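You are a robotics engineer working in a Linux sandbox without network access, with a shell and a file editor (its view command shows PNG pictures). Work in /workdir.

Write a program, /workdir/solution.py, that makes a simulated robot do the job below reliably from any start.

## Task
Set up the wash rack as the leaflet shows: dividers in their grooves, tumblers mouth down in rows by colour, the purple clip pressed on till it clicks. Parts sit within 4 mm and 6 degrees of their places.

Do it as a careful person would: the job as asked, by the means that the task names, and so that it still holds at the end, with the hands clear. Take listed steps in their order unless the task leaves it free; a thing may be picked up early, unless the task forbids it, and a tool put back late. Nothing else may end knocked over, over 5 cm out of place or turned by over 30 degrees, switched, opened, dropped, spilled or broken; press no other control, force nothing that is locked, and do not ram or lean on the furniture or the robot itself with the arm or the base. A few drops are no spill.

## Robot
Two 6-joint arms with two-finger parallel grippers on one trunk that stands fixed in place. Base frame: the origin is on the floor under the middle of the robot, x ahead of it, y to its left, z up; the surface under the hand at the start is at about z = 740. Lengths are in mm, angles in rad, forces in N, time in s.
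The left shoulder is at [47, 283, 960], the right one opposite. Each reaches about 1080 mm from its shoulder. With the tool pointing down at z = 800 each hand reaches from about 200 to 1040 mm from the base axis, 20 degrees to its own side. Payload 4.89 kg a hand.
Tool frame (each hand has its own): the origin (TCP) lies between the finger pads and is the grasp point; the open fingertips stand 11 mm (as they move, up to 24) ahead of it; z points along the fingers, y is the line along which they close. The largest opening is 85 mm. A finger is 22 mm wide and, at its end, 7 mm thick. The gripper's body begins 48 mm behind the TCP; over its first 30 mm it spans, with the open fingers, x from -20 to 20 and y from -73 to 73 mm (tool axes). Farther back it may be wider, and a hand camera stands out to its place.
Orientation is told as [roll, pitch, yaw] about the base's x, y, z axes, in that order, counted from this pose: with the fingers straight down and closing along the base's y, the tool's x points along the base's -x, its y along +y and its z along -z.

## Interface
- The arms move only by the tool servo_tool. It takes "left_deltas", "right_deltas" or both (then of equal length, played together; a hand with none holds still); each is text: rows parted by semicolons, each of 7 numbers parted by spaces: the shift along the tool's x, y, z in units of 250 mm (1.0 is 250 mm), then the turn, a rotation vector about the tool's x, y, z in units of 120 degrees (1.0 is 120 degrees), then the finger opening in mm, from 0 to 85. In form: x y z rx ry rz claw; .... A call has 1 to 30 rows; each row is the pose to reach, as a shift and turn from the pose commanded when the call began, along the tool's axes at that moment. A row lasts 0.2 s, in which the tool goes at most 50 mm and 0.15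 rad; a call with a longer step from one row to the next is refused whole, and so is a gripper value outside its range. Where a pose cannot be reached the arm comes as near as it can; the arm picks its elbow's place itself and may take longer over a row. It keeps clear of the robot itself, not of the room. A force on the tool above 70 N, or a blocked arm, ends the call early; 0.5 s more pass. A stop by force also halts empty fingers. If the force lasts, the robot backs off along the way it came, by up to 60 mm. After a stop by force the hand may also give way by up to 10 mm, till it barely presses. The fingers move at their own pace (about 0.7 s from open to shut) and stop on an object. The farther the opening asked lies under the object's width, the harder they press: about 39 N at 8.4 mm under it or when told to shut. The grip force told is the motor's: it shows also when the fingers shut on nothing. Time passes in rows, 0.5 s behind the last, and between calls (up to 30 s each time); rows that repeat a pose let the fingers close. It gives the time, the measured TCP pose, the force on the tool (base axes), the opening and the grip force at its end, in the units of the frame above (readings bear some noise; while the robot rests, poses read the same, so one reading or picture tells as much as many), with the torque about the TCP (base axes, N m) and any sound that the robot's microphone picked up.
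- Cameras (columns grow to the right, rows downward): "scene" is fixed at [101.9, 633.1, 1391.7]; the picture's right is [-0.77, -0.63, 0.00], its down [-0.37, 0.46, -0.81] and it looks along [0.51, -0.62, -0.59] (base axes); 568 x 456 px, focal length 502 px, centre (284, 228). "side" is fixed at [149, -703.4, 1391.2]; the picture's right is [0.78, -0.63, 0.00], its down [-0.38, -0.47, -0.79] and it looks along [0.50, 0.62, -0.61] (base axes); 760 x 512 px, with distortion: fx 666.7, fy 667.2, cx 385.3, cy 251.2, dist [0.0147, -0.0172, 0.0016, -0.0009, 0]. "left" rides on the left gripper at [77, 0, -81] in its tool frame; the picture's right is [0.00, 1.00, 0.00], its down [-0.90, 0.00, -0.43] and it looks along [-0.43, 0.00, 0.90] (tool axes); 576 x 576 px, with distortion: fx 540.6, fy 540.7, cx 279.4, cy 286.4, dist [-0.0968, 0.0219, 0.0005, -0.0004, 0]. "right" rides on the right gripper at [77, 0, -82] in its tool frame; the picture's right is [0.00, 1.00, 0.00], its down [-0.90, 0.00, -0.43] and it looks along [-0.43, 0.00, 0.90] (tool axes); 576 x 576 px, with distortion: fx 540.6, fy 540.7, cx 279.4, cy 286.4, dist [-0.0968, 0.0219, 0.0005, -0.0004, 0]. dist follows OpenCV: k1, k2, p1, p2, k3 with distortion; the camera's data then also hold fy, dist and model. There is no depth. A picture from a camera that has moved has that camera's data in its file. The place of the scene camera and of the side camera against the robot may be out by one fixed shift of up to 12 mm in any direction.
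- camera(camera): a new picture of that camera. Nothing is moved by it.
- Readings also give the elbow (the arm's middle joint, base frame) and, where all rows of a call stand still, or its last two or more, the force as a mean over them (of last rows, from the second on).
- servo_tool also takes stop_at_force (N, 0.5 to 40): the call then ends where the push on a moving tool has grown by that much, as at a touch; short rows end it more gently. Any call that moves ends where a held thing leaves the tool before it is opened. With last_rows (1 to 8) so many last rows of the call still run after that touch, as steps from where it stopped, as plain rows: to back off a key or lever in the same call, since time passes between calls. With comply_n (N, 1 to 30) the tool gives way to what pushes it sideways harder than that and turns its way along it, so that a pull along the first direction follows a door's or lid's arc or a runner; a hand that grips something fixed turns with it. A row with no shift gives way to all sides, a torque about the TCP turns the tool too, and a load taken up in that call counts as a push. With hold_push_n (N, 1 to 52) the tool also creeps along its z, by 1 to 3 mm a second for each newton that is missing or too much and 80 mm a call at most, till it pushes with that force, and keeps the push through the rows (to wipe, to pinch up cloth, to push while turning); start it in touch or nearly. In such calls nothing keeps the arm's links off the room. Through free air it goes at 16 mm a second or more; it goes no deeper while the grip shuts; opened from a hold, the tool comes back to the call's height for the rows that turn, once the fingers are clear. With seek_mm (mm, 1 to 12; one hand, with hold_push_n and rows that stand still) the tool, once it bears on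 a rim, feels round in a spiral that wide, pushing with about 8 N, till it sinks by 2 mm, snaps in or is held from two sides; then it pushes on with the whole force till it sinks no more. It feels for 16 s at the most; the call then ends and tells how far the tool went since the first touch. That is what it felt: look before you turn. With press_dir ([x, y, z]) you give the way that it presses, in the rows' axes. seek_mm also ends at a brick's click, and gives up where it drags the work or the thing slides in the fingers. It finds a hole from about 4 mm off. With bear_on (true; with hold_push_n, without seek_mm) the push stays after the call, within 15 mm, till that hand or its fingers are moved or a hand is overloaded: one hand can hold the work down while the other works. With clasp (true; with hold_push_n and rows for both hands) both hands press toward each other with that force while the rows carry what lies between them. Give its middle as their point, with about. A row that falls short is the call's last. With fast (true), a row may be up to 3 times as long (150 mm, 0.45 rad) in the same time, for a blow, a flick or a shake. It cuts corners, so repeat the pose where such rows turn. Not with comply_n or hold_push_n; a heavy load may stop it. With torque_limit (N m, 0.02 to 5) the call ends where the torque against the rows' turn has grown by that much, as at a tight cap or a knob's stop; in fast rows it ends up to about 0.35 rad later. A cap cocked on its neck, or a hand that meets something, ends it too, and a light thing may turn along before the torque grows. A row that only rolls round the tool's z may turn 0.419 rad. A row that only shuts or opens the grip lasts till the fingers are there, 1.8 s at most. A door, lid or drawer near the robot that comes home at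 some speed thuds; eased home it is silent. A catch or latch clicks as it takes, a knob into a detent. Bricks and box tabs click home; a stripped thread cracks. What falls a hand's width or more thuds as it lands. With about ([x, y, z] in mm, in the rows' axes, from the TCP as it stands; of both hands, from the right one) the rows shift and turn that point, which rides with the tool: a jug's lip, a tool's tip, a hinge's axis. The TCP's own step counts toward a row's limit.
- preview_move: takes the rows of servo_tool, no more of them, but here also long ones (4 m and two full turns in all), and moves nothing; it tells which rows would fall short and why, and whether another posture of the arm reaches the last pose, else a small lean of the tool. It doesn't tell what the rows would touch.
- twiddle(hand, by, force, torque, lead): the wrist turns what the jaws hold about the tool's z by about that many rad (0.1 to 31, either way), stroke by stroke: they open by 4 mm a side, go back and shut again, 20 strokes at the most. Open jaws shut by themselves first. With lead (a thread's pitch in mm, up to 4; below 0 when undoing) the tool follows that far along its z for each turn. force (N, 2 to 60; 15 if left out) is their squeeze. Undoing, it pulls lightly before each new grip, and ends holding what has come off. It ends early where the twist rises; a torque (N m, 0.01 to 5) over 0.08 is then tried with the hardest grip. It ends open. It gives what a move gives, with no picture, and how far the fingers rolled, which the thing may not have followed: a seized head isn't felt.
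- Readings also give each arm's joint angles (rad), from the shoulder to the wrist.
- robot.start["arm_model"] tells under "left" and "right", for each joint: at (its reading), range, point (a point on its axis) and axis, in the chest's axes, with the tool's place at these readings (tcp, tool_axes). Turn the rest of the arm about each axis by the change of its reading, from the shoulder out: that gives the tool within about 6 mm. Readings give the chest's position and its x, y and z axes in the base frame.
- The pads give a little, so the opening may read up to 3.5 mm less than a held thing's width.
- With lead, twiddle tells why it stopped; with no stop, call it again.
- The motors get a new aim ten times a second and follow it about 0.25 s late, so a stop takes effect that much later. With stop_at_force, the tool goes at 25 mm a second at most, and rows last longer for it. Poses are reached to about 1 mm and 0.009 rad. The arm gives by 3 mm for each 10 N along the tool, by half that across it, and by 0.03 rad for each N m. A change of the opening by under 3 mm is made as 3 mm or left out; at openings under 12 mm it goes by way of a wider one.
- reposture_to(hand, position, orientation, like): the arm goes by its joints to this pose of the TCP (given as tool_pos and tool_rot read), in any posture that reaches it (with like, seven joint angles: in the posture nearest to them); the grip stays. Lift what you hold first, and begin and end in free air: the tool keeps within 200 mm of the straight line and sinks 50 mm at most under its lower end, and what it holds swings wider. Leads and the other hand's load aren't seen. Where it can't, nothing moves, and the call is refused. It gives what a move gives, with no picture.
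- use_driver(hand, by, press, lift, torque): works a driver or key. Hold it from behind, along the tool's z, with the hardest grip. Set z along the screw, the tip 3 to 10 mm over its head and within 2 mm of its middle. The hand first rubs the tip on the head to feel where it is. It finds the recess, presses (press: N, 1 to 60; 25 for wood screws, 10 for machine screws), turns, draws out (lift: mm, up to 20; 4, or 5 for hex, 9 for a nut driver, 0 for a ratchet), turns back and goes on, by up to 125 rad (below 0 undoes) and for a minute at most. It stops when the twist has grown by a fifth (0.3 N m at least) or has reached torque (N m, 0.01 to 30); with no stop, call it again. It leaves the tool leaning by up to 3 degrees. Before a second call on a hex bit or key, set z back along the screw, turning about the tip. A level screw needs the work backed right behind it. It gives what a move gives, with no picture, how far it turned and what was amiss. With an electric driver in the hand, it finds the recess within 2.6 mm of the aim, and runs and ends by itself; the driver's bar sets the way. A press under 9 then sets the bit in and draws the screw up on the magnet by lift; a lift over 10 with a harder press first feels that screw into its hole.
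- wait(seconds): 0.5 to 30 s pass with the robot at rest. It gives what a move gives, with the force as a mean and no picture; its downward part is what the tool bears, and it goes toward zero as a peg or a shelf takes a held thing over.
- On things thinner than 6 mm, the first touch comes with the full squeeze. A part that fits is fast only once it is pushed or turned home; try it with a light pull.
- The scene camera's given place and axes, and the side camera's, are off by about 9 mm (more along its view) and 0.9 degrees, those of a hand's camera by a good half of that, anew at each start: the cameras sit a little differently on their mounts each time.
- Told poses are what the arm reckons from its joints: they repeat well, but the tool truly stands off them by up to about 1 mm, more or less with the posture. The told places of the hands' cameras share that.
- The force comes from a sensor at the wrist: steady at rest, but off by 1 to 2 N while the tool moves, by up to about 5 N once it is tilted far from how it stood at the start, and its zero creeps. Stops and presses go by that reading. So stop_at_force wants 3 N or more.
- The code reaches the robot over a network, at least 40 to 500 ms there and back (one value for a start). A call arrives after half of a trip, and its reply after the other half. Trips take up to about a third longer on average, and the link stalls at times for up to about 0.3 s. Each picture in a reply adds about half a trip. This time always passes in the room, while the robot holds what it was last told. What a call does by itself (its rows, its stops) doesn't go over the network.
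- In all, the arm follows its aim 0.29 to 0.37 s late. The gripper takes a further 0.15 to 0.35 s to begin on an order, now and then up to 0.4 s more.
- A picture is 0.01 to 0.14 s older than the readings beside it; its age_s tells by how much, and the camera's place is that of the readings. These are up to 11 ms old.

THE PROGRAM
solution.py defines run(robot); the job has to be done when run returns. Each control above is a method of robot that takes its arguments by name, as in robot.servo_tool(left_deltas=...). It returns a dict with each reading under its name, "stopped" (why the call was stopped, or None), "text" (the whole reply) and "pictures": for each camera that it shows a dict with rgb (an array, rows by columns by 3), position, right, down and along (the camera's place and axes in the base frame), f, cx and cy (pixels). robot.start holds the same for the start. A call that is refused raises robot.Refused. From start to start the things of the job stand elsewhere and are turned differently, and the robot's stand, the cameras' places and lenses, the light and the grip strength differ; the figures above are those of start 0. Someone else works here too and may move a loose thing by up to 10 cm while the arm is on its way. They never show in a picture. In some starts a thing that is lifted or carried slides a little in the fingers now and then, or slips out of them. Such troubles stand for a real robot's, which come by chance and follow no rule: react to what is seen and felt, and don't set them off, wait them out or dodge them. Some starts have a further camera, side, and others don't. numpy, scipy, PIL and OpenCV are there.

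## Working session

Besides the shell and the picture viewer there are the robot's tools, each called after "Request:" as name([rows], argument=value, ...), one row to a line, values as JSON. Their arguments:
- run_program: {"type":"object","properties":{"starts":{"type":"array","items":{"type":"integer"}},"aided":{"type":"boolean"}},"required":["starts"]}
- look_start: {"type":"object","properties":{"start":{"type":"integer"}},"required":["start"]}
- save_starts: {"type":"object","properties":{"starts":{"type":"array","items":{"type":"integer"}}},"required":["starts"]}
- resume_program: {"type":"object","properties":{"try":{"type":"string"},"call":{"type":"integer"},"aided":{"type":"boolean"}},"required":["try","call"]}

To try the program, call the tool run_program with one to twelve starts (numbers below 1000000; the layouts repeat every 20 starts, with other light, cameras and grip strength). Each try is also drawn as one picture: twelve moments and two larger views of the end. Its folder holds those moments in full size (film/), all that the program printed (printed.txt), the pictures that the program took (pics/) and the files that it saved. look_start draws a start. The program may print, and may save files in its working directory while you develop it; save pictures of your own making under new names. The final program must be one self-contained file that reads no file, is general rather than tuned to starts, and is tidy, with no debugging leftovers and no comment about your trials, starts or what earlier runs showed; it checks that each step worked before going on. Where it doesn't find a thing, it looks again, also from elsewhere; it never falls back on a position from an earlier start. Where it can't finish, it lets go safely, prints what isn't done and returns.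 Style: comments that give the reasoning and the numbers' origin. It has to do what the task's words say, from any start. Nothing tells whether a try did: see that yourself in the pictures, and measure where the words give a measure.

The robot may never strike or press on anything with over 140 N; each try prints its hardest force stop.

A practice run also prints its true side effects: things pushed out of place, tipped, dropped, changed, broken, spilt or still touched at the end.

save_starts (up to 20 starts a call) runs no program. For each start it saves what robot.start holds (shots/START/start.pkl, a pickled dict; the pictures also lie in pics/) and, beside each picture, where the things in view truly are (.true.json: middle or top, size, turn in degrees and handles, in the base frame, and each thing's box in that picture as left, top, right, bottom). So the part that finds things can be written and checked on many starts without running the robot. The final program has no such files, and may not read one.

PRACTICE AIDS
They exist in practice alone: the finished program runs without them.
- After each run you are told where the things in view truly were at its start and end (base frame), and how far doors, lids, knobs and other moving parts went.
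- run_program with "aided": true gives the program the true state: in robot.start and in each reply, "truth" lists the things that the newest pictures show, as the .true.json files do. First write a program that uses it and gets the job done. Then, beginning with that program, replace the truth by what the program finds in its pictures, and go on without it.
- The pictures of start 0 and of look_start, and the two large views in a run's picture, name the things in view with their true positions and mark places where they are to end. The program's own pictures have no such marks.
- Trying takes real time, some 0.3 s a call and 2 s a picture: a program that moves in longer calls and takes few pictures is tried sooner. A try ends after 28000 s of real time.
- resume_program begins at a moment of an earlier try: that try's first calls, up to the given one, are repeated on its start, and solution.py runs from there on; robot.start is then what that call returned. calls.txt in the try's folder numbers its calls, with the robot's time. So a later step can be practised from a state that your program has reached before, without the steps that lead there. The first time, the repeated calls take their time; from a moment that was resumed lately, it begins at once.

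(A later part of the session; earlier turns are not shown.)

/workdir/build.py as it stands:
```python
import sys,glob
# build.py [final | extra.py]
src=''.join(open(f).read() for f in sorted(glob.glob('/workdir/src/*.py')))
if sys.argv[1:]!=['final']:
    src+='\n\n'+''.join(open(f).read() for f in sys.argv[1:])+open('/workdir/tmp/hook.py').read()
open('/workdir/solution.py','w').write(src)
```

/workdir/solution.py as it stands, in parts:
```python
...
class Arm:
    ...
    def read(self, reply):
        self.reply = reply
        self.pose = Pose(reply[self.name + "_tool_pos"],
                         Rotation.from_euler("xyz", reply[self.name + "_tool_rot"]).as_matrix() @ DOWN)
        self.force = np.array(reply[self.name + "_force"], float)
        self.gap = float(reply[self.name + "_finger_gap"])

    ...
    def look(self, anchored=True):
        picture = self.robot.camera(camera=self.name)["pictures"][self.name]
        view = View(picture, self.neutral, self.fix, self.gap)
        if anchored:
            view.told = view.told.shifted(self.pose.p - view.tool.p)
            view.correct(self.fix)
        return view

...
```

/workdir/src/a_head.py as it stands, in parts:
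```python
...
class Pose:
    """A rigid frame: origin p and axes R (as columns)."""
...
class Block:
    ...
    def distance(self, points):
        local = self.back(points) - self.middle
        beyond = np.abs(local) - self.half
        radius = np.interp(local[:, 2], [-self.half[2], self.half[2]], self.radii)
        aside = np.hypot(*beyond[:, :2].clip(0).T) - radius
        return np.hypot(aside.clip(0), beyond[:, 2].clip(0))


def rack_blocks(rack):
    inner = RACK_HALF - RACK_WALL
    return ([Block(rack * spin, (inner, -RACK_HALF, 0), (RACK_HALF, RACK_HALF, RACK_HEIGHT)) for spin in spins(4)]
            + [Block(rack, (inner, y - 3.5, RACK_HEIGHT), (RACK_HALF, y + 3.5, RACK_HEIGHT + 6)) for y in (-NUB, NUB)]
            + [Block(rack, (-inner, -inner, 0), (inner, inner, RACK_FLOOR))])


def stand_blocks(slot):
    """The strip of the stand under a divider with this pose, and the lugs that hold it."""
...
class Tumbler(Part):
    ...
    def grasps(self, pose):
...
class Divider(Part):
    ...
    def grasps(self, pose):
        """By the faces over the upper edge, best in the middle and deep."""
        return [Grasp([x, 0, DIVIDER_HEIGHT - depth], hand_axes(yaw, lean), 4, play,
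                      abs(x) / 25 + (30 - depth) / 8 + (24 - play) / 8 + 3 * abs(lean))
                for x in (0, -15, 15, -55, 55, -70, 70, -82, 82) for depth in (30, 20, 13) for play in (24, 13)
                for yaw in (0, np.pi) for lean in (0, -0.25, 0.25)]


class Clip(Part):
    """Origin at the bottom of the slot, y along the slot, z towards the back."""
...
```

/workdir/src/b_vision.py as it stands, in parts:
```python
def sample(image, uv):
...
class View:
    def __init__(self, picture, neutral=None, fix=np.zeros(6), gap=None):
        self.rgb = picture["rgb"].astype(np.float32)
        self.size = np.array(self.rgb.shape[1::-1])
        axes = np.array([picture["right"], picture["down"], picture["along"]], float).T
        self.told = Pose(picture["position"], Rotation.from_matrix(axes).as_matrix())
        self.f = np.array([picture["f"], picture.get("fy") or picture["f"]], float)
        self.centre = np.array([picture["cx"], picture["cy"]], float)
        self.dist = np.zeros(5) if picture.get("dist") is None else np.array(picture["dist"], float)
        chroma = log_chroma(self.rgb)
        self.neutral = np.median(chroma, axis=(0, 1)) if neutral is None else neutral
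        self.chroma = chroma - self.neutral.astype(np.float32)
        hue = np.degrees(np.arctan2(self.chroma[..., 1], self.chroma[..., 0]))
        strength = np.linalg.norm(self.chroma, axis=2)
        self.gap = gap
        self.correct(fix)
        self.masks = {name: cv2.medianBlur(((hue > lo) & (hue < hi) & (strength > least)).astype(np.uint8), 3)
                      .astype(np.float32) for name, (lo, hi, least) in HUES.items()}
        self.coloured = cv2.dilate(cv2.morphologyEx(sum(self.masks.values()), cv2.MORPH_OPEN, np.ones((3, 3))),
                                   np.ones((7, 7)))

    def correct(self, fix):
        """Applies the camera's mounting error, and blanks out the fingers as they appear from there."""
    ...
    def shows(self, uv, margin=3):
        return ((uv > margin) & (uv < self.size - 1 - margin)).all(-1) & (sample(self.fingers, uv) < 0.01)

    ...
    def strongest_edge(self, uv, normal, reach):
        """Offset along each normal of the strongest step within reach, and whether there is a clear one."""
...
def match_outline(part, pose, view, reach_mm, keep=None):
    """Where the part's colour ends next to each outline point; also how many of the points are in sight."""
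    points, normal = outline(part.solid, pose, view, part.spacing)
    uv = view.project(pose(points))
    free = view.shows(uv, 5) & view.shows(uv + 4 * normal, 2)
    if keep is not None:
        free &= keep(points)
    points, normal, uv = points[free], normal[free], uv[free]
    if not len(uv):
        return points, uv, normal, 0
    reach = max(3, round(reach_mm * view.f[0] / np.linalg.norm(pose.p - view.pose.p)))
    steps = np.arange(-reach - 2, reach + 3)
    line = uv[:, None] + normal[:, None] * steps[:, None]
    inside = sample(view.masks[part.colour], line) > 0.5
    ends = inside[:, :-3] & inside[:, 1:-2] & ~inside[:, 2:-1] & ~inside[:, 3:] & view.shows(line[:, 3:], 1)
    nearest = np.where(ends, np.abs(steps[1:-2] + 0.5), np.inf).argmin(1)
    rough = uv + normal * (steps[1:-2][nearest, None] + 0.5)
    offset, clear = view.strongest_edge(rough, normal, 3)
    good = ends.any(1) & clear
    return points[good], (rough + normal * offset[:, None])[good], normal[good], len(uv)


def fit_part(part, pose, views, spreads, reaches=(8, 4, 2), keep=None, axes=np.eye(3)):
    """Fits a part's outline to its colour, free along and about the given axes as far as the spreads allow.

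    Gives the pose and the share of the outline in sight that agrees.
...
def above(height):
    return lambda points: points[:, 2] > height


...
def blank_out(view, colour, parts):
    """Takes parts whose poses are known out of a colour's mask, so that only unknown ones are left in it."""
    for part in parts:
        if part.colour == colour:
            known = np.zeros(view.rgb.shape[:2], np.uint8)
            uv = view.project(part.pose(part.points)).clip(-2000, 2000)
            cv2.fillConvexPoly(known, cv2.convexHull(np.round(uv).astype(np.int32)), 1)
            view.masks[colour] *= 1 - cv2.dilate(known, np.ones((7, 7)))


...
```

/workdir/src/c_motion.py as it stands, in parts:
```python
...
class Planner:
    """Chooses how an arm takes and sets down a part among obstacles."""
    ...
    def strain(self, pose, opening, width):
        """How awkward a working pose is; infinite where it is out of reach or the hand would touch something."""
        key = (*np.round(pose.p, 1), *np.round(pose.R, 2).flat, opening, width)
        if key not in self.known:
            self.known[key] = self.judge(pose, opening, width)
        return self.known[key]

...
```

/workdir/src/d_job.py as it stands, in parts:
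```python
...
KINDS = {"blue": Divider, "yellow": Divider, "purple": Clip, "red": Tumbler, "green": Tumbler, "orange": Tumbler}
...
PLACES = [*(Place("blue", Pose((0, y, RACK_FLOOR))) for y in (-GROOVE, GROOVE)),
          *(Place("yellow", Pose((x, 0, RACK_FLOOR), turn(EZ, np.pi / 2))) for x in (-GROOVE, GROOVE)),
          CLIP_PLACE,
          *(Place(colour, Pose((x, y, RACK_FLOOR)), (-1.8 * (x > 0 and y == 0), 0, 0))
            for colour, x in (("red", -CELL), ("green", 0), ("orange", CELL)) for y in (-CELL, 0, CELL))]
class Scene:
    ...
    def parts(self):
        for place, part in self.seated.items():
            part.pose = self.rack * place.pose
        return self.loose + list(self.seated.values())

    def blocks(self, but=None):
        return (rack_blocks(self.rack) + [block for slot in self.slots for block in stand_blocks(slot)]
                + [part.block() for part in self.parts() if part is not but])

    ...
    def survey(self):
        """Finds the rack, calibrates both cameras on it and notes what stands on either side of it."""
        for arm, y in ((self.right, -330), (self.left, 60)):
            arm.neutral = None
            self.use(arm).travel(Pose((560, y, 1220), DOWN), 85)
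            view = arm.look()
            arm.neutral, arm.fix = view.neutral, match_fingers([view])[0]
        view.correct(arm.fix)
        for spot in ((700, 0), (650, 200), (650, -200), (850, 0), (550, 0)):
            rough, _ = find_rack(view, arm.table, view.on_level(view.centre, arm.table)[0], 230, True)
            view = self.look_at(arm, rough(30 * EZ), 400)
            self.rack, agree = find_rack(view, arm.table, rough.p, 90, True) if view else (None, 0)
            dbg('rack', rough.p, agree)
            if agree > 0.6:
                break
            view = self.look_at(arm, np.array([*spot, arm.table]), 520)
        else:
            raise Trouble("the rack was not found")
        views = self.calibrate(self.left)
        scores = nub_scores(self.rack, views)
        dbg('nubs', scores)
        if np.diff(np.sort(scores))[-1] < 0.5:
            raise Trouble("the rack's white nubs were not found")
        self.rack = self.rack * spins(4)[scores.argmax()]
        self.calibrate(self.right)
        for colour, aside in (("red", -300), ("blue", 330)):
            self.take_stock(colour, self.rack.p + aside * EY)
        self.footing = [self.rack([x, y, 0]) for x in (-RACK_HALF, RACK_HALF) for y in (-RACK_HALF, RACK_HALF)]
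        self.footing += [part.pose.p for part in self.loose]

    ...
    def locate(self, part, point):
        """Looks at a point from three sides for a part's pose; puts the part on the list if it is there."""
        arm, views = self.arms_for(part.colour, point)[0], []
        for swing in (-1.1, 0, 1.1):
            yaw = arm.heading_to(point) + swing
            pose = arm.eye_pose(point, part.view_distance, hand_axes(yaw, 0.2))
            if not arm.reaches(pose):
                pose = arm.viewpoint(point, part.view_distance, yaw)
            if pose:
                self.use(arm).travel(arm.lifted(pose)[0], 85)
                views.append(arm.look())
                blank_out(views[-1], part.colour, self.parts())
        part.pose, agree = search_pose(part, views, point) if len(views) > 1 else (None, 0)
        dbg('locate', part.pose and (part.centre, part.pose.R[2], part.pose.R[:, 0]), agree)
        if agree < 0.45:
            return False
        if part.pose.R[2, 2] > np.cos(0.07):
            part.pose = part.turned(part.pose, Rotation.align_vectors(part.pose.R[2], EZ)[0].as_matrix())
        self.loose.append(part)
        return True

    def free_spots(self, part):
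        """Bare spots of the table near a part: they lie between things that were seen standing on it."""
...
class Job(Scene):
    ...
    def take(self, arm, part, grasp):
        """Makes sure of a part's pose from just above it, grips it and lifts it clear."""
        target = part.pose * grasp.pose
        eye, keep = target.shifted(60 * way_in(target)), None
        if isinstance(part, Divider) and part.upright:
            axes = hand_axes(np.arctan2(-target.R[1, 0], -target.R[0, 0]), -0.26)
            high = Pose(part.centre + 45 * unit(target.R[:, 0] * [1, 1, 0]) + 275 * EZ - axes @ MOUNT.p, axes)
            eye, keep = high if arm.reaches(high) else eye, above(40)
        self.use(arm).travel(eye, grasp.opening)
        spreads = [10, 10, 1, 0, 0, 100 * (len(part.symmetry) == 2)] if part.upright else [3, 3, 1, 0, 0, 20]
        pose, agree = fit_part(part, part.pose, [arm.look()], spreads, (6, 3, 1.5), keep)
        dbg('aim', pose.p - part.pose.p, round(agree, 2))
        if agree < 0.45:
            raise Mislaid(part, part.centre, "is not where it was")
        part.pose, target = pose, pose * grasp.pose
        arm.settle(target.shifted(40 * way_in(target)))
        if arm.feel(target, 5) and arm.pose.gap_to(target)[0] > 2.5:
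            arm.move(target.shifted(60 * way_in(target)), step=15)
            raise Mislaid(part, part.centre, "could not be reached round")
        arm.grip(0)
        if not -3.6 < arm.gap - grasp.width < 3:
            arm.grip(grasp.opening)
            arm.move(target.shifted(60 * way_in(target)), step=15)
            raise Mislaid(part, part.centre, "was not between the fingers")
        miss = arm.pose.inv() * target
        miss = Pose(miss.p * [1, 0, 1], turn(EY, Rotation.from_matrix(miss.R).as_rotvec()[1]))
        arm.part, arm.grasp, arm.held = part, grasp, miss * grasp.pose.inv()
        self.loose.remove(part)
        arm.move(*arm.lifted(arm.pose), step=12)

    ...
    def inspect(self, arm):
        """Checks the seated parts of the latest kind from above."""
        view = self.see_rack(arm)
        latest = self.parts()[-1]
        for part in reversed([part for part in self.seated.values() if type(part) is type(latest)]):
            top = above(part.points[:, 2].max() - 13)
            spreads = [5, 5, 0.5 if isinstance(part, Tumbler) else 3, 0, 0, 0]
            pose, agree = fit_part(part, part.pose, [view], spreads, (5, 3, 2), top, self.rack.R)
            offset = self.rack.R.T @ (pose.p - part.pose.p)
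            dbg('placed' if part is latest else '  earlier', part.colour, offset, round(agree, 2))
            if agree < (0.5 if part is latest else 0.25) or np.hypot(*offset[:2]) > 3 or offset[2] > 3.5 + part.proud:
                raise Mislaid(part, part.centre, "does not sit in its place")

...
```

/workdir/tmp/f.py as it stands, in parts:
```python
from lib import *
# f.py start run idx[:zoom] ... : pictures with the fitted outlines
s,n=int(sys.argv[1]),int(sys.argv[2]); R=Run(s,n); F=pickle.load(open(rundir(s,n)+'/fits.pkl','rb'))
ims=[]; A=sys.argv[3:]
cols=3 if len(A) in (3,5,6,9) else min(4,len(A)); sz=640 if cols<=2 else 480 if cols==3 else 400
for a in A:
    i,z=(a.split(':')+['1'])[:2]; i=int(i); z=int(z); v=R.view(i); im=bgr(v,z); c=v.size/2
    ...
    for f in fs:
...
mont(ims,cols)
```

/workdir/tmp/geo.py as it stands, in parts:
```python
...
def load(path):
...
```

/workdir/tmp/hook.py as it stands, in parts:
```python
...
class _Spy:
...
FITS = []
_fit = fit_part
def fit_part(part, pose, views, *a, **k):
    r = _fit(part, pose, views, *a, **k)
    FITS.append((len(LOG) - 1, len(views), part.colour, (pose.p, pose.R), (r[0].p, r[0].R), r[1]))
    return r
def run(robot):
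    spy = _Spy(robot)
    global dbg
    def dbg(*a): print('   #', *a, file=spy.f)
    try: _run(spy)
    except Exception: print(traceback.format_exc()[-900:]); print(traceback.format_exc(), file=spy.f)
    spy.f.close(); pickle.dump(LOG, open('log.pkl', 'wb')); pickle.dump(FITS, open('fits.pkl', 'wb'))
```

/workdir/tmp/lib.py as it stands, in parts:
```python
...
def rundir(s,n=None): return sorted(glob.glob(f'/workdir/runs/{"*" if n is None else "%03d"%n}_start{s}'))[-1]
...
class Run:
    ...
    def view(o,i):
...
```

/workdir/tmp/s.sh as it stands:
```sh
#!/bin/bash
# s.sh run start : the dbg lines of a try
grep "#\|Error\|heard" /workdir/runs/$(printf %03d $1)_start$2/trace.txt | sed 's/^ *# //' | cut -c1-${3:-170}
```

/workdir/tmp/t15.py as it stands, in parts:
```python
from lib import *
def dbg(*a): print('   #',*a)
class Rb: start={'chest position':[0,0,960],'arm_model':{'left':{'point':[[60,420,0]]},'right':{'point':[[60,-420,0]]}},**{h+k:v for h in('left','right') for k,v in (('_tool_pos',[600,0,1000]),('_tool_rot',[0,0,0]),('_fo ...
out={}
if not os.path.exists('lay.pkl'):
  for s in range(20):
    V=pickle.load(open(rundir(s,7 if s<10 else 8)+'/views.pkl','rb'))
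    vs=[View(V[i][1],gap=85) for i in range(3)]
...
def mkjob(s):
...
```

```bash
cd /workdir; for s in 20 27 35; do echo == $s; grep -m1 -B4 -A14 "slipped" runs/014_start$s/trace.txt | grep -v PIC| cut -c1-190 | sed 's/servo //'; done; for s in 30 33 35; do echo == $s; grep -m1 -B7 -A14 "not between" runs/014_start$s/trace.txt | grep -v PIC| cut -c1-150 | sed 's/servo //' | awk 'NR<8 || /#/'; done
```

```text
== 20
329 707.2 r [760.6, -203.5, 861.0] [0.005, 0.0, -0.002] F [0.4, -0.3, 0.9] gap 72.5 0.1  
330 710.0 r [760.6, -203.5, 821.8] [-0.002, -0.004, -0.002] F [-0.1, -0.1, 0.6] gap 72.5 0.2 {'stop_at_force': 5} 
331 712.2 r [760.7, -203.6, 821.8] [-0.002, -0.004, 0.0] F [0.0, 0.0, 0.5] gap 45.6 44.0  
332 714.2 r [760.2, -203.8, 883.0] [-0.002, -0.005, 0.0] F [0.1, -0.5, -0.1] gap 34.0 1.0  ['stopped in row 6 (right hand): the held thing left the tool; the commanded pose is now the 
   # TROUBLE the orange tumbler slipped out of the hand
333 716.7 r [643.3, -217.2, 1064.2] [0.002, 0.002, 0.113] F [0.6, -0.5, 0.6] gap 85.3 0.0  
   # hunt orange [ 760.2  -203.8   739.39] [array([ 773., -200.,  769.])]
335 720.7 r [724.5, -126.2, 944.7] [0.002, -0.201, -0.976] F [0.5, -1.1, 0.8] gap 85.3 0.0  
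337 724.7 r [683.6, -209.9, 944.9] [-0.005, -0.201, 0.119] F [1.1, -0.3, 1.0] gap 85.3 0.0  
339 728.7 r [741.9, -283.6, 943.8] [0.003, -0.199, 1.211] F [-0.3, -0.5, 0.7] gap 85.3 0.0  
   # locate (array([ 766.06, -200.97,  783.42]), array([ 0., -0.,  1.]), array([ 0.53, -0.85,  0.  ])) 0.9974747474747475
   # plan orange 2.45 right [-0.  0. -1.] [ 0.  0. -1.] [ 0.    0.   81.13] 72
341 734.0 r [765.4, -200.5, 881.4] [0.0, -0.004, 0.037] F [0.5, -0.7, 0.8] gap 72.0 0.1  
   # aim [-0.27 -0.09 -0.27] 0.95
== 27
94 198.2 l [887.8, 394.5, 831.1] [-0.005, 0.003, -0.184] F [-0.1, -0.4, 0.4] gap 27.9 0.1  
95 201.2 l [886.9, 393.5, 791.1] [0.0, -0.003, -0.185] F [0.2, -0.2, 0.3] gap 27.9 0.0 {'stop_at_force': 5} 
96 203.3 l [886.9, 393.6, 791.1] [0.0, -0.003, -0.183] F [0.1, -0.1, 0.1] gap 4.0 26.8  
97 205.3 l [886.9, 393.6, 849.8] [0.0, -0.005, -0.183] F [-0.1, 0.0, -0.6] gap 0.0 24.2  ['stopped in row 6 (left hand): the held thing left the tool; the commanded pose is now the mea
   # TROUBLE the yellow divider slipped out of the hand
98 206.7 l [887.0, 393.7, 868.6] [0.0, -0.003, -0.183] F [-0.6, 0.2, -0.2] gap 0.0 24.0  
99 209.3 l [770.7, 378.5, 1063.5] [-0.001, 0.0, 0.131] F [-0.1, -0.1, -0.8] gap 85.3 0.1  
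   # hunt yellow [886.9  393.6  738.49] [array([876., 397., 768.])]
101 213.2 l [801.5, 503.8, 999.2] [0.002, -0.201, -0.964] F [0.4, -1.0, 0.4] gap 85.3 0.1  
103 217.2 l [746.1, 379.5, 999.1] [-0.004, -0.201, 0.133] F [0.8, -0.1, -0.1] gap 85.3 0.0  
105 221.2 l [833.3, 272.7, 999.0] [0.009, -0.206, 1.234] F [-0.2, 0.1, 0.6] gap 85.3 0.1  
   # locate (array([887.49, 393.38, 770.72]), array([-0.,  0.,  1.]), array([ 0.98, -0.18, -0.  ])) 0.8744625967325881
   # plan yellow 0.73 left [-0. -0. -1.] [ 0.  0. -1.] [ 0.    0.   46.16] 28
107 226.5 l [887.5, 392.8, 851.1] [-0.002, -0.005, -0.182] F [0.2, -0.1, 0.1] gap 28.3 0.0  
== 35
210 454.4 r [527.3, -393.1, 861.1] [0.0, -0.003, -0.262] F [-0.3, -0.5, -0.1] gap 72.1 0.1  
211 457.4 r [527.9, -392.2, 821.9] [-0.005, 0.001, -0.262] F [0.2, -0.6, -0.2] gap 72.1 0.0 {'stop_at_force': 5} 
212 459.6 r [527.8, -392.2, 822.1] [-0.007, 0.005, -0.262] F [0.1, -0.3, 0.0] gap 46.8 22.6  
213 462.4 r [527.1, -392.4, 926.1] [-0.007, 0.002, -0.262] F [0.0, -0.4, -0.3] gap 35.5 1.4  ['heard: thud', 'stopped in row 10 (right hand): the held thing left the tool; the commande
   # TROUBLE the red tumbler slipped out of the hand
214 464.8 r [413.3, -365.5, 1064.3] [0.0, 0.0, -0.23] F [0.3, -0.6, -0.8] gap 85.2 0.0  
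   # hunt red [ 527.1 -392.4  739.2] [array([ 565., -304.,  769.])]
216 468.5 r [529.0, -224.1, 944.6] [-0.002, -0.201, -1.141] F [0.7, 0.6, -0.6] gap 85.2 0.0  
218 472.6 r [477.3, -301.3, 943.7] [0.004, -0.199, -0.033] F [0.7, 0.8, -0.3] gap 85.2 0.1  
220 476.6 r [521.8, -381.8, 944.7] [-0.005, -0.203, 1.063] F [-0.2, -0.2, 0.0] gap 85.2 0.0  
   # locate (array([ 568.92, -301.09,  765.47]), array([-0.9 ,  0.43, -0.07]), array([-0.4 ,  0.16, -0.9 ])) 0.7462311557788944
222 482.5 r [453.8, -411.6, 1091.7] [0.002, 0.001, -0.328] F [0.3, -0.1, -0.5] gap 85.2 0.1  
   # stock [('red', [497.0, -508.0], 1.0), ('red', [654.0, -399.0], 1.0), ('green', [650.0, -290.0], 1.0), ('green', [823.0, -408.0], 1.0), ('green', [497.0, -282.0], 0.96), ('orange', [589.
   # TROUBLE there is no way to stand the red tumbler up
== 30
   # aim [-0.47  0.16  0.53] 0.98
170 324.4 r [720.3, -301.3, 861.5] [0.0, -0.003, 0.0] F [-0.6, 0.5, -0.2] gap 72.1 0.0  
171 327.2 r [720.2, -301.6, 820.4] [0.0, -0.002, 0.0] F [-0.1, -0.1, 0.5] gap 72.1 0.0 {'stop_at_force': 5} 
172 329.3 r [720.2, -301.4, 820.4] [0.0, -0.003, 0.0] F [0.0, -0.2, 0.2] gap 0.0 17.8  
173 331.4 r [720.2, -301.4, 820.4] [0.0, -0.002, 0.0] F [-0.4, -0.1, 0.3] gap 72.4 0.1  
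174 333.6 r [719.7, -301.3, 881.9] [0.0, -0.002, 0.0] F [0.1, 0.1, -0.2] gap 72.4 0.1  
   # TROUBLE the red tumbler was not between the fingers
   # hunt red [ 720.06 -301.29  739.49] [array([ 752., -377.,  769.])]
   # locate (array([ 744.55, -373.62,  783.12]), array([-0.,  0.,  1.]), array([ 0.29,  0.96, -0.  ])) 0.9974747474747475
   # stock [('red', [629.0, -299.0], 1.0), ('red', [655.0, -394.0], 0.92), ('green', [584.0, -169.0], 1.0), ('green', [922.0, -292.0], 0.53), ('orange
   # plan red 1.67 right [-0. -0. -1.] [ 0.  0. -1.] [ 0.    0.   81.13] 72
== 33
206 414.0 r [670.6, -385.7, 862.1] [0.002, 0.0, 0.004] F [0.5, 0.1, 1.2] gap 72.4 0.0  
207 415.2 r [671.6, -385.0, 861.3] [-0.005, 0.005, 0.003] F [0.6, -0.1, 1.1] gap 72.4 0.0  
208 416.5 r [670.8, -386.1, 861.4] [0.002, 0.0, -0.007] F [0.5, 0.1, 0.8] gap 72.4 0.1  
209 419.1 r [670.8, -385.2, 821.6] [0.002, 0.002, 0.004] F [0.7, 0.0, 1.2] gap 72.4 0.1 {'stop_at_force': 5} 
210 421.6 r [670.8, -385.2, 821.7] [0.002, 0.0, 0.004] F [0.7, 0.0, 1.2] gap 0.0 27.5  
211 423.8 r [670.8, -385.2, 821.7] [0.002, 0.0, 0.004] F [0.7, -0.3, 1.1] gap 72.4 0.0  
212 425.9 r [670.3, -385.3, 881.4] [0.002, 0.0, 0.002] F [0.5, 0.3, 0.9] gap 72.4 0.1  
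   # TROUBLE the red tumbler was not between the fingers
   # hunt red [ 670.83 -385.28  739.79] [array([ 595., -361.,  770.])]
   # locate (array([ 591.52, -361.16,  783.67]), array([0., 0., 1.]), array([ 0.49, -0.87,  0.  ])) 0.9267676767676768
   # plan red 1.74 right [ 0.  0. -1.] [ 0.  0. -1.] [ 0.    0.   81.13] 72
   # aim [ 0.07  0.1  -0.25] 0.99
== 35
133 282.8 l [502.2, 183.9, 807.1] [-0.007, 0.64, 0.908] F [1.6, -1.1, -0.7] gap 59.2 0.1  
134 284.2 l [503.1, 184.3, 807.0] [-0.013, 0.651, 0.895] F [1.7, -0.9, -1.0] gap 59.2 0.2  
135 285.7 l [503.5, 183.2, 806.8] [-0.007, 0.639, 0.908] F [1.3, -0.6, -0.5] gap 59.2 0.1  
136 288.5 l [502.4, 182.7, 766.3] [-0.007, 0.64, 0.907] F [1.8, -1.2, -0.3] gap 59.2 0.1 {'stop_at_force': 5} 
137 290.9 l [502.4, 182.7, 766.5] [-0.009, 0.642, 0.905] F [1.2, -1.4, -0.8] gap 0.0 18.3  
138 293.3 l [502.4, 182.7, 766.6] [-0.009, 0.642, 0.905] F [1.2, -1.3, -1.1] gap 59.7 0.0  
139 295.7 l [503.1, 184.3, 826.9] [-0.009, 0.642, 0.905] F [1.8, -0.8, -0.5] gap 59.7 0.0  
   # TROUBLE the purple clip was not between the fingers
   # hunt purple [492.7  169.78 739.2 ] [array([484.,  82., 769.])]
   # locate (array([492.17,  74.93, 748.41]), array([-1.  , -0.01,  0.02]), array([ 0.02,  0.01, -1.  ])) 0.9774859287054409
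   # stand up 5.38 [-0.39 -0.45 -0.81] [ 0.69 -0.4  -0.61] [492.17  -5.07 758.7 ] [0. 0. 1.]
```

```bash
cd /workdir/tmp; python f.py 29 14 74:2 76:2 77:2; cp a.png b.png; python f.py 34 14 46:2 48:2 49:2; python -c "
import cv2,numpy as np; cv2.imwrite('a.png',np.vstack([cv2.imread('b.png'),cv2.imread('a.png')]))"
```

```text
(no output)
```

View /workdir/tmp/a.png

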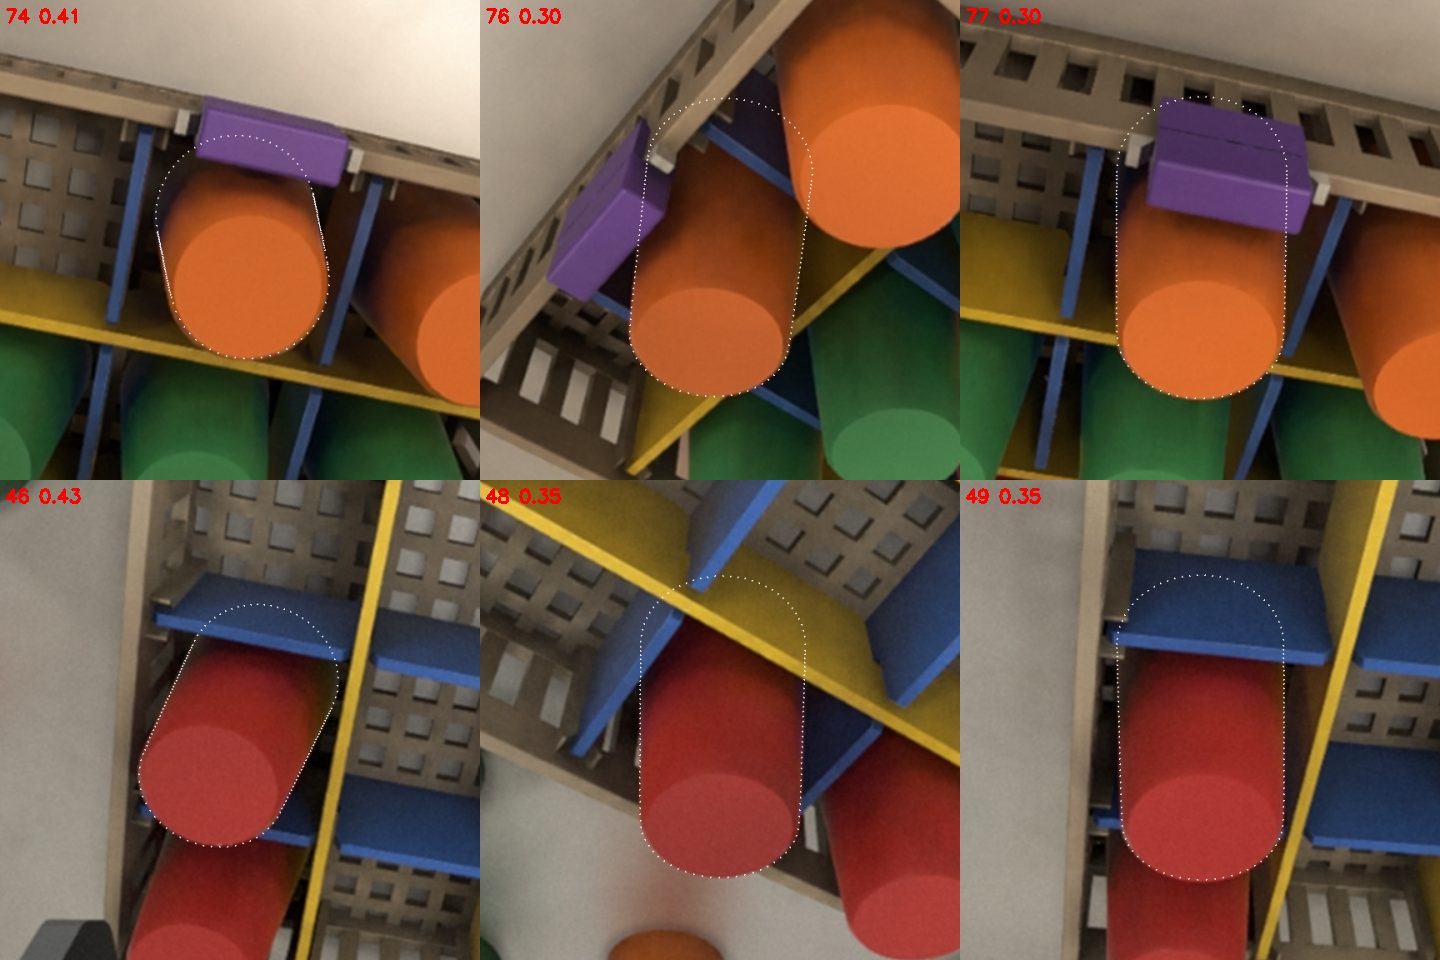

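```bash
cd /workdir; python - <<'E'
s=open('src/a_head.py').read()
s=s.replace('''        return np.hypot(aside.clip(0), beyond[:, 2].clip(0))
''','''        return np.hypot(aside.clip(0), beyond[:, 2].clip(0))

    def hides(self, points, eye):
        """Which points lie more than 3 mm behind the block as seen from the eye."""
        half = self.half + 0.95 * np.mean(self.radii) * np.array([1, 1, 0])
        eye = self.back(eye) - self.middle
        rays = self.back(points) - self.middle - eye + 1e-9
        a, b = (-half - eye) / rays, (half - eye) / rays
        enters, leaves = np.minimum(a, b).max(1), np.maximum(a, b).min(1)
        return (enters < leaves) & (enters < 1 - 3 / np.linalg.norm(rays, axis=1))
''')
open('src/a_head.py','w').write(s)
s=open('src/b_vision.py').read()
s=s.replace('''        self.gap = gap
        self.correct(fix)
''','''        self.gap, self.blocks = gap, []
        self.correct(fix)
''')
old=s[s.index("    if keep is not None:\n        free &= keep(points)"):s.index("def fit_part")]
new='''    if keep is not None:
        free &= keep(points)
    for block in view.blocks:
        free &= ~block.hides(pose(points), view.pose.p)
    points, normal, uv = points[free], normal[free], uv[free]
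    if not len(uv):
        return points, uv, normal, 0
    reach = max(3, round(reach_mm * view.f[0] / np.linalg.norm(pose.p - view.pose.p)))
    steps = np.arange(-reach - 2, reach + 3)
    line = uv[:, None] + normal[:, None] * steps[:, None]
    inside = sample(view.masks[part.colour], line) > 0.5
    ends = inside[:, :-3] & inside[:, 1:-2] & ~inside[:, 2:-1] & ~inside[:, 3:] & view.shows(line[:, 3:], 1)
    nearest = np.where(ends, np.abs(steps[1:-2] + 0.5), np.inf).argmin(1)
    rough = uv + normal * ((steps[1:-2][nearest] + 0.5) * ends.any(1))[:, None]
    offset, clear = view.strongest_edge(rough, normal, 3)
    good = clear & (ends.any(1) | inside[:, reach])
    return points[good], (rough + normal * offset[:, None])[good], normal[good], len(uv)


'''
s=s.replace(old,new)
s=s.replace('''            view.masks[colour] *= 1 - cv2.dilate(known, np.ones((7, 7)))
''','''            view.masks[colour] *= 1 - cv2.dilate(known, np.ones((5, 5)))
''')
open('src/b_vision.py','w').write(s)
s=open('src/d_job.py').read()
s=s.replace('''                blank_out(views[-1], part.colour, self.parts())
''','''                blank_out(views[-1], part.colour, self.parts())
                views[-1].blocks = self.blocks()
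''')
s=s.replace('''        pose, agree = fit_part(part, part.pose, [arm.look()], spreads, (6, 3, 1.5), keep)
''','''        view = arm.look()
        view.blocks = self.blocks(part)
        pose, agree = fit_part(part, part.pose, [view], spreads, (6, 3, 1.5), keep)
''')
s=s.replace('''            top = above(part.points[:, 2].max() - 13)
''','''            view.blocks, top = self.blocks(part), above(part.points[:, 2].max() - 13)
''')
open('src/d_job.py','w').write(s)
s=open('tmp/hook.py').read()
s=s.replace('''def run(robot):
    spy = _Spy(robot)
''','''STATES = {}
def _pp(P): return (P.p.tolist(), P.R.tolist())
def get_state(J):
    J.parts()
    part = lambda q: (q.colour, _pp(q.pose), q.standing)
    return dict(rack=_pp(J.rack), loose=[part(q) for q in J.loose], seated={PLACES.index(k): part(q) for k, q in J.seated.items()},
                slots=[_pp(q) for q in J.slots], footing=np.array(J.footing).tolist(), clicked=J.clicked, mislaid=J.mislaid and (J.mislaid[0], J.mislaid[1].tolist()),
                arms={a.name: (a.fix.tolist(), a.neutral.tolist(), float(a.table), float(a.opening)) for a in (J.left, J.right)})
def set_state(J, S):
    def part(t):
        q = KINDS[t[0]](t[0], Pose(*t[1])); q.standing = t[2]; return q
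    J.rack = Pose(*S['rack']); J.loose = [part(t) for t in S['loose']]; J.seated = {PLACES[k]: part(t) for k, t in S['seated'].items()}
    J.slots = [Pose(*q) for q in S['slots']]; J.footing = list(np.array(S['footing'])); J.clicked = S['clicked']; J.mislaid = S['mislaid'] and (S['mislaid'][0], np.array(S['mislaid'][1]))
    for a in (J.left, J.right): f, n, a.table, a.opening = S['arms'][a.name]; a.fix = np.array(f); a.neutral = np.array(n, np.float32)
_next = Job.next_step
def _next_step(J):
    if not J.footing and 'RESUME' in globals():
        set_state(J, RESUME)
        for a in (J.left, J.right): dbg('cal', a.name, a.fix, J.rack.p)
    if J.footing: STATES[J.left.robot.n] = get_state(J); print('   = STATE', J.left.robot.n, file=J.left.robot.f)
    return _next(J)
Job.next_step = _next_step
def run(robot):
    spy = _Spy(robot)
    if 'RESUME' in globals(): spy.n = RESUME['n']
''').replace("pickle.dump(FITS, open('fits.pkl', 'wb'))","pickle.dump(FITS, open('fits.pkl', 'wb')); pickle.dump(STATES, open('states.pkl', 'wb'))")
open('tmp/hook.py','w').write(s)
open('build.py','w').write('''import sys,glob,pickle
# build.py [final | resume RUN START CALL | extra.py ...]
src=''.join(open(f).read() for f in sorted(glob.glob('/workdir/src/*.py'))); A=sys.argv[1:]
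if A[:1]==['resume']:
    S=pickle.load(open('/workdir/runs/%03d_start%s/states.pkl'%(int(A[1]),A[2]),'rb'))[int(A[3])]; S['n']=int(A[3])
    src+='\\nRESUME = '+repr(S)+'\\n'; A=A[4:]
if A!=['final']:
    src+='\\n\\n'+''.join(open(f).read() for f in A)+open('/workdir/tmp/hook.py').read()
open('/workdir/solution.py','w').write(src)
''')
s=open('tmp/lib.py').read()
s+='''def dbg(*a): print('   #',*a)
class Rb: start={'chest position':[0,0,960],'arm_model':{'left':{'point':[[60,420,0]]},'right':{'point':[[60,-420,0]]}},**{h+k:v for h in('left','right') for k,v in (('_tool_pos',[600,0,1000]),('_tool_rot',[0,0,0]),('_force',[0,0,0]),('_finger_gap',85))}}
_h=open('/workdir/tmp/hook.py').read(); exec(_h[_h.index('def _pp'):_h.index('_next = ')])
def jobat(s,n,call):
    S=pickle.load(open(rundir(s,n)+'/states.pkl','rb')); J=Job(Rb); set_state(J,S[max(k for k in S if k<=call)]); return J
'''
open('tmp/lib.py','w').write(s)
E
cat > tmp/t16.py <<'E'
from lib import *
# redo single-view fits of the inspect step with the new matcher
for s in (29,32,34,20,24,27):
    R=Run(s,14); F=pickle.load(open(rundir(s,14)+'/fits.pkl','rb')); T=open(rundir(s,14)+'/trace.txt').read()
    ids=[int(i) for i in re.findall(r'PIC (\d+) \w+\n +# rack 130.*\n +# placed',T)]; o=[]; mn=1
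    for i in ids:
        v=R.view(i)
        for k,f in enumerate([f for f in F if f[0]==i]):
            P=KINDS[f[2]](f[2],Pose(*f[3]))
            p,a=fit_part(P,P.pose,[v],[5,5,.5 if isinstance(P,Tumbler) else 3,0,0,0],(5,3,2),above(P.points[:,2].max()-13))
            if k==0: o.append(f'{f[5]:.2f}>{a:.2f}({np.linalg.norm((p.p-P.pose.p)[:2]):.1f})')
            else: mn=min(mn,a)
    print(s,' '.join(o),round(mn,2))
E
cd tmp; python t16.py; cd ..; tmp/s.sh 14 28 | grep -A2 "hunt purple" | head -3;  tmp/s.sh 14 35 330 | grep -m1 -A4 "slipped"
```

```text
29 0.89>0.89(0.4) 0.91>0.91(0.7) 0.91>0.90(0.6) 0.92>0.92(0.8) 0.76>0.76(1.2) 0.79>0.79(1.0) 0.95>0.95(0.9) 0.95>0.95(1.4) 1.00>1.00(1.4) 0.86>0.89(0.7) 1.00>1.00(1.1) 0.89>0.89(0.6) 0.72>0.85(0.5) 0.41>0.90(0.5) 0.8
32 0.83>0.83(0.8) 0.84>0.86(0.6) 0.94>0.92(0.9) 0.90>0.90(0.8) 0.89>0.89(1.0) 0.86>0.86(0.6) 0.82>0.82(1.4) 0.84>0.87(1.4) 0.92>0.92(0.8) 0.95>0.95(0.9) 0.89>0.97(0.9) 0.87>0.97(0.6) 0.87>0.87(1.1) 0.69>0.90(0.4) 0.36>0.79(0.3) 0.73
34 0.87>0.87(0.6) 0.87>0.89(0.4) 0.97>0.97(0.8) 0.97>0.97(1.0) 0.84>0.84(1.9) 0.84>0.84(1.1) 1.00>1.00(0.9) 0.43>0.97(0.9) 0.83
20 0.95>0.95(1.2) 0.81>0.81(1.0) 0.90>0.90(1.4) 0.93>0.93(0.6) 0.91>0.91(0.2) 0.88>0.88(0.9) 0.59>0.90(1.0) 0.69>0.90(1.1) 0.89>0.92(1.8) 0.90>0.90(0.4) 0.92>0.95(0.4) 0.92>0.92(0.7) 0.95>0.95(1.0) 0.95>0.95(1.2) 0.95>0.95(1.0) 0.74
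24 0.86>0.87(1.0) 0.89>0.89(0.9) 0.95>0.95(0.4) 0.92>0.92(0.3) 0.84>0.83(0.7) 0.84>0.84(0.5) 0.88>0.88(1.0) 0.92>0.97(1.0) 0.97>0.97(1.4) 0.90>0.90(1.1) 0.90>0.95(1.3) 0.89>0.89(0.8) 0.64>0.72(1.5) 0.68>0.84(1.0) 0.84>0.84(0.4) 0.74
27 0.86>0.88(0.5) 0.74>0.74(0.4) 0.95>0.96(0.3) 0.96>0.96(0.5) 0.96>0.96(0.3) 0.88>0.88(1.0) 0.85>0.87(0.5) 0.86>0.95(0.8) 0.95>0.95(1.6) 0.85>0.87(1.0) 0.87>0.87(1.2) 0.92>0.92(1.7) 0.62>0.85(0.9) 1.00>1.00(0.9) 0.97>0.97(0.3) 0.74
hunt purple [663.9  382.18 738.79] [array([555., 274., 769.])]
locate (array([559.69, 269.92, 747.04]), array([-1.  ,  0.01,  0.03]), array([ 0.03,  0.01, -1.  ])) 0.9108159392789373
TROUBLE there is no way to stand the purple clip up
TROUBLE the red tumbler slipped out of the hand
hunt red [ 527.1 -392.4  739.2] [array([ 565., -304.,  769.])]
locate (array([ 568.92, -301.09,  765.47]), array([-0.9 ,  0.43, -0.07]), array([-0.4 ,  0.16, -0.9 ])) 0.7462311557788944
stock [('red', [497.0, -508.0], 1.0), ('red', [654.0, -399.0], 1.0), ('green', [650.0, -290.0], 1.0), ('green', [823.0, -408.0], 1.0), ('green', [497.0, -282.0], 0.96), ('orange', [589.0, -494.0], 1.0), ('orange', [791.0, -517.0], 1.0)] 1
TROUBLE there is no way to stand the red tumbler up
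```

```bash
cd /workdir/tmp; cat > t17.py <<'E'
from lib import *
exec(open('t15.py').read().split('out={}')[1].split("if __name__")[0])
F=pickle.load(open(rundir(28,14)+'/fits.pkl','rb')); f=max([f for f in F if f[2]=='purple' and f[1]==3],key=lambda f:f[5])
J,cl=mkjob(8); J.left.table=738.8
for pl in PLACES[:4]:
    p=[p for p in J.loose if p.colour==pl.colour][0]; J.loose.remove(p); J.seated[pl]=p
C=Clip('purple',Pose(*f[4])); J.loose.append(C); print(C.pose.R, [s.p for s in J.slots])
print(J.free_spots(C))
P=Planner(J.left,J.blocks(C))
print([(round(P.strain(C.pose*g.pose,g.opening,g.width),1),(C.pose*g.pose).R[:,2].round(1)) for g in C.grasps(C.pose) if P.strain(C.pose*g.pose,g.opening,g.width)<99])
E
python t17.py; python f.py 28 14 31 32 33 34;cp a.png b.png;  grep -A7 "slipped" ../runs/014_start35/trace.txt | grep PIC | head -2
```

```text
[[ 0.03 -0.03  1.  ]
 [ 0.01  1.    0.03]
 [-1.    0.01  0.03]] [array([759.83, 420.39, 746.5 ]), array([751.98, 321.64, 746.5 ]), array([746.32, 272.38, 746.5 ]), array([754.59, 371.41, 746.5 ])]
[array([559.69, 269.92, 740.  ]), array([559.69, 149.92, 740.  ]), array([559.69,  69.92, 740.  ]), array([559.69, -10.08, 740.  ]), array([679.69, -50.08, 740.  ]), array([599.69, -70.08, 740.  ])]
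[(np.float64(5.3), array([-0.4, -0. , -0.9])), (np.float64(4.3), array([-0.2, -0. , -1. ])), (np.float64(2.9), array([-0.1,  0. , -1. ])), (np.float64(2.0), array([ 0.,  0., -1.])), (np.float64(0.5), array([ 0.2,  0. , -1. ])), (np.float64(0.3), array([ 0.3,  0. , -1. ])), (np.float64(0.5), array([ 0.4,  0. , -0.9])), (np.float64(0.9), array([ 0.5,  0. , -0.9])), (np.float64(1.3), array([ 0.6,  0. , -0.8])), (np.float64(1.9), array([ 0.7,  0. , -0.7]))]
215 PIC 51 right
217 PIC 52 rightTraceback (most recent call last):
  File "/workdir/tmp/f.py", line 7, in <module>
    i,z=(a.split(':')+['1'])[:2]; i=int(i); z=int(z); v=R.view(i); im=bgr(v,z); c=v.size/2
                                                        ~~~~~~^^^
  File "/workdir/tmp/lib.py", line 30, in view
    e=o.L[i]; fix=o.f[e[2]][0] if e[2] in o.f else np.zeros(6)
      ~~~^^^
IndexError: list index out of range
```

```bash
cd /workdir; grep -m1 -B1 "slipped" runs/013_start25/trace.txt | cut -c1-220; grep -v " servo " runs/014_start23/trace.txt | head -22 | cut -c1-100; grep -m1 -A75 "hunt purple" runs/014_start23/trace.txt | grep -v "servo.*0\.[0-9]  $" | cut -c1-170 | sed 's/servo //'
```

```text
215 388.1 servo r [529.5, -284.6, 872.1] [0.003, -0.002, 0.002] F [-0.2, -0.4, 0.3] gap 20.1 1.5  ['stopped in row 5 (right hand): the held thing left the tool; the commanded pose is now the measured one']
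   # TROUBLE the red tumbler slipped out of the hand
3 PIC 0 right
6 PIC 1 left
8 PIC 2 left
   # rack [753.66  50.81 739.51] 0.9672131147540983
10 PIC 3 left
12 PIC 4 left
14 PIC 5 left
16 PIC 6 left
   # cal left [ 0.65 -0.57  3.96  5.39 -1.67 -2.57] [760.08  49.15 739.01]
   # nubs [2.21 0.1  0.28 0.49]
19 PIC 7 right
21 PIC 8 right
23 PIC 9 right
25 PIC 10 right
   # TROUBLE the right camera could not be calibrated on the rack
27 PIC 11 right
30 PIC 12 left
32 PIC 13 left
   # rack [758.62  54.36 739.52] 0.9689119170984456
34 PIC 14 left
36 PIC 15 left
38 PIC 16 left
   # hunt purple [700.47 328.37 739.05] [array([568., 283., 769.])]
139 PIC 41 left
141 PIC 42 left
143 PIC 43 left
   # locate (array([571.18, 280.72, 746.81]), array([-1.  , -0.  ,  0.02]), array([ 0.02,  0.01, -1.  ])) 0.9791271347248577
   # stand up 6.52 [-0.4  -0.27 -0.87] [ 0.43 -0.75 -0.5 ] [571.18 280.72 758.55] [0. 0. 1.]
146 PIC 44 left
   # aim [1.12 0.48 1.2 ] 0.84
148 258.3 l [583.7, 288.7, 768.3] [0.004, -0.505, -2.552] F [0.4, 1.4, -0.1] gap 59.2 0.0 {'stop_at_force': 5} 
149 260.5 l [583.8, 288.6, 768.5] [0.005, -0.506, -2.552] F [0.8, 1.8, -0.3] gap 40.0 35.7  
150 263.4 l [583.9, 289.0, 872.5] [0.002, -0.512, -2.55] F [0.8, 1.4, 0.3] gap 40.0 35.4  
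151 269.6 l [569.8, 295.2, 890.2] [-0.698, 0.082, 0.349] F [0.1, 0.9, 0.1] gap 40.0 35.6  
152 274.6 l [561.2, 298.1, 795.9] [-0.005, 1.052, 2.089] F [0.2, 0.1, 1.7] gap 40.0 35.9  
153 277.3 l [561.4, 298.9, 773.4] [-0.005, 1.052, 2.089] F [0.3, 0.7, 2.5] gap 40.0 35.2 {'stop_at_force': 4} ["stopped in row 10 (left hand): the force on the tool
158 PIC 45 left
   # hunt purple [571.18 280.72 739.05] [array([568., 280., 769.])]
160 PIC 46 left
162 PIC 47 left
164 PIC 48 left
   # locate (array([572.16, 279.99, 758.43]), array([-0.,  0.,  1.]), array([ 0.5 , -0.86, -0.  ])) 0.9320557491289199
   # plan purple 0.59 left [ 0.  0. -1.] [ 0.  0. -1.] [ 0.    0.   18.07] 35
166 PIC 49 left
   # aim [-0.22 -0.17  1.28] 0.61
168 304.1 l [571.8, 279.6, 777.9] [0.004, -0.002, 0.516] F [-0.5, 0.0, 1.0] gap 35.1 0.1 {'stop_at_force': 5} 
169 305.8 l [571.8, 279.7, 777.9] [-0.005, 0.002, 0.516] F [-0.8, -0.7, 1.5] gap 13.6 35.7  
170 308.6 l [571.8, 279.3, 881.1] [0.004, 0.003, 0.516] F [-0.7, -0.5, 0.7] gap 13.6 35.5  
171 311.9 l [846.1, 112.1, 882.5] [0.0, 0.0, -0.93] F [-0.8, 0.3, 1.2] gap 13.6 35.9  
172 PIC 50 left
   # rack 0 [ 0.32 -0.08  0.  ] 36.33 0.6
173 314.2 l [846.1, 111.7, 851.6] [0.0, 0.0, -0.939] F [-0.8, -0.4, 1.4] gap 13.6 35.9 {'stop_at_force': 5} 
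174 315.3 l [845.9, 111.0, 850.6] [0.0, 0.0, -0.939] F [-0.7, 0.1, 1.5] gap 13.6 35.9  
175 316.3 l [846.2, 111.8, 851.6] [0.0, 0.0, -0.939] F [-0.7, 0.4, 1.1] gap 13.6 35.8  
176 318.0 l [846.3, 111.9, 836.7] [0.0, 0.0, -0.939] F [-1.2, -0.2, 0.6] gap 13.6 35.8 {'stop_at_force': 8} ["stopped in row 6 (left hand): the force on the tool ch
   # seat (0, 0, 0) [ 0.46  0.23 12.46]
177 319.4 l [846.3, 111.0, 851.6] [0.005, 0.009, -0.93] F [-0.6, -0.3, 1.1] gap 13.6 36.2  
178 320.5 l [844.4, 110.8, 851.6] [-0.007, 0.003, -0.939] F [-1.1, -0.2, 0.7] gap 13.6 36.2  
179 321.6 l [844.7, 109.8, 850.8] [0.002, 0.0, -0.939] F [-0.7, 0.2, 0.9] gap 13.6 35.5  
180 323.3 l [845.3, 110.3, 836.8] [0.002, 0.002, -0.939] F [-0.1, 0.3, 1.0] gap 13.6 35.9 {'stop_at_force': 8} ["stopped in row 6 (left hand): the force on the tool
   # seat (2, 0, 0) [-1.3  -0.47 12.56]
181 324.8 l [843.2, 109.8, 851.7] [0.0, 0.0, -0.93] F [-0.6, -0.4, 0.4] gap 13.6 36.0  
182 325.8 l [848.1, 112.6, 850.6] [0.0, 0.0, -0.937] F [-0.7, -0.3, 0.9] gap 13.6 36.1  
183 326.9 l [848.2, 112.5, 851.9] [0.0, 0.0, -0.937] F [-0.1, 0.0, 0.3] gap 13.6 36.0  
184 327.9 l [847.4, 113.3, 851.1] [-0.002, 0.009, -0.937] F [-0.6, 0.3, 0.9] gap 13.6 35.4  
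185 329.5 l [847.4, 112.5, 839.6] [-0.002, 0.009, -0.937] F [-1.0, 0.0, 2.9] gap 13.6 35.7 {'stop_at_force': 8} ["stopped in row 5 (left hand): the force on the too
   # seat (-2, 0, 0) [ 1.7   0.06 15.36]
186 330.6 l [847.2, 112.5, 850.7] [0.002, -0.003, -0.937] F [-1.0, -0.1, 0.8] gap 13.6 36.1  
187 331.6 l [848.5, 109.4, 851.7] [0.002, -0.003, -0.937] F [-0.7, 0.0, 0.3] gap 13.6 36.3  
188 332.7 l [847.9, 108.2, 850.8] [-0.002, 0.009, -0.938] F [-1.2, -0.2, 1.3] gap 13.6 36.0  
189 333.7 l [848.7, 108.6, 851.9] [0.002, -0.003, -0.937] F [-1.3, 0.4, 1.5] gap 13.6 35.7  
190 336.0 l [847.8, 108.1, 827.5] [-0.005, 0.002, -0.938] F [-1.2, 0.1, 2.2] gap 13.6 36.1 {'stop_at_force': 8} ["stopped in row 7 (left hand): the force on the too
   # seat (0, 3.5, 0) [-0.58 -3.72  3.26]
194 PIC 51 left
   # rack 130 [-0.6  -0.15  0.  ] 36.15 0.98
   # placed purple [ 1.15 -3.33  3.09] 0.67
   # TROUBLE the purple clip does not sit in its place
196 PIC 52 left
   # hunt purple [845.98 110.55 739.05] [array([869., 102., 769.])]
```

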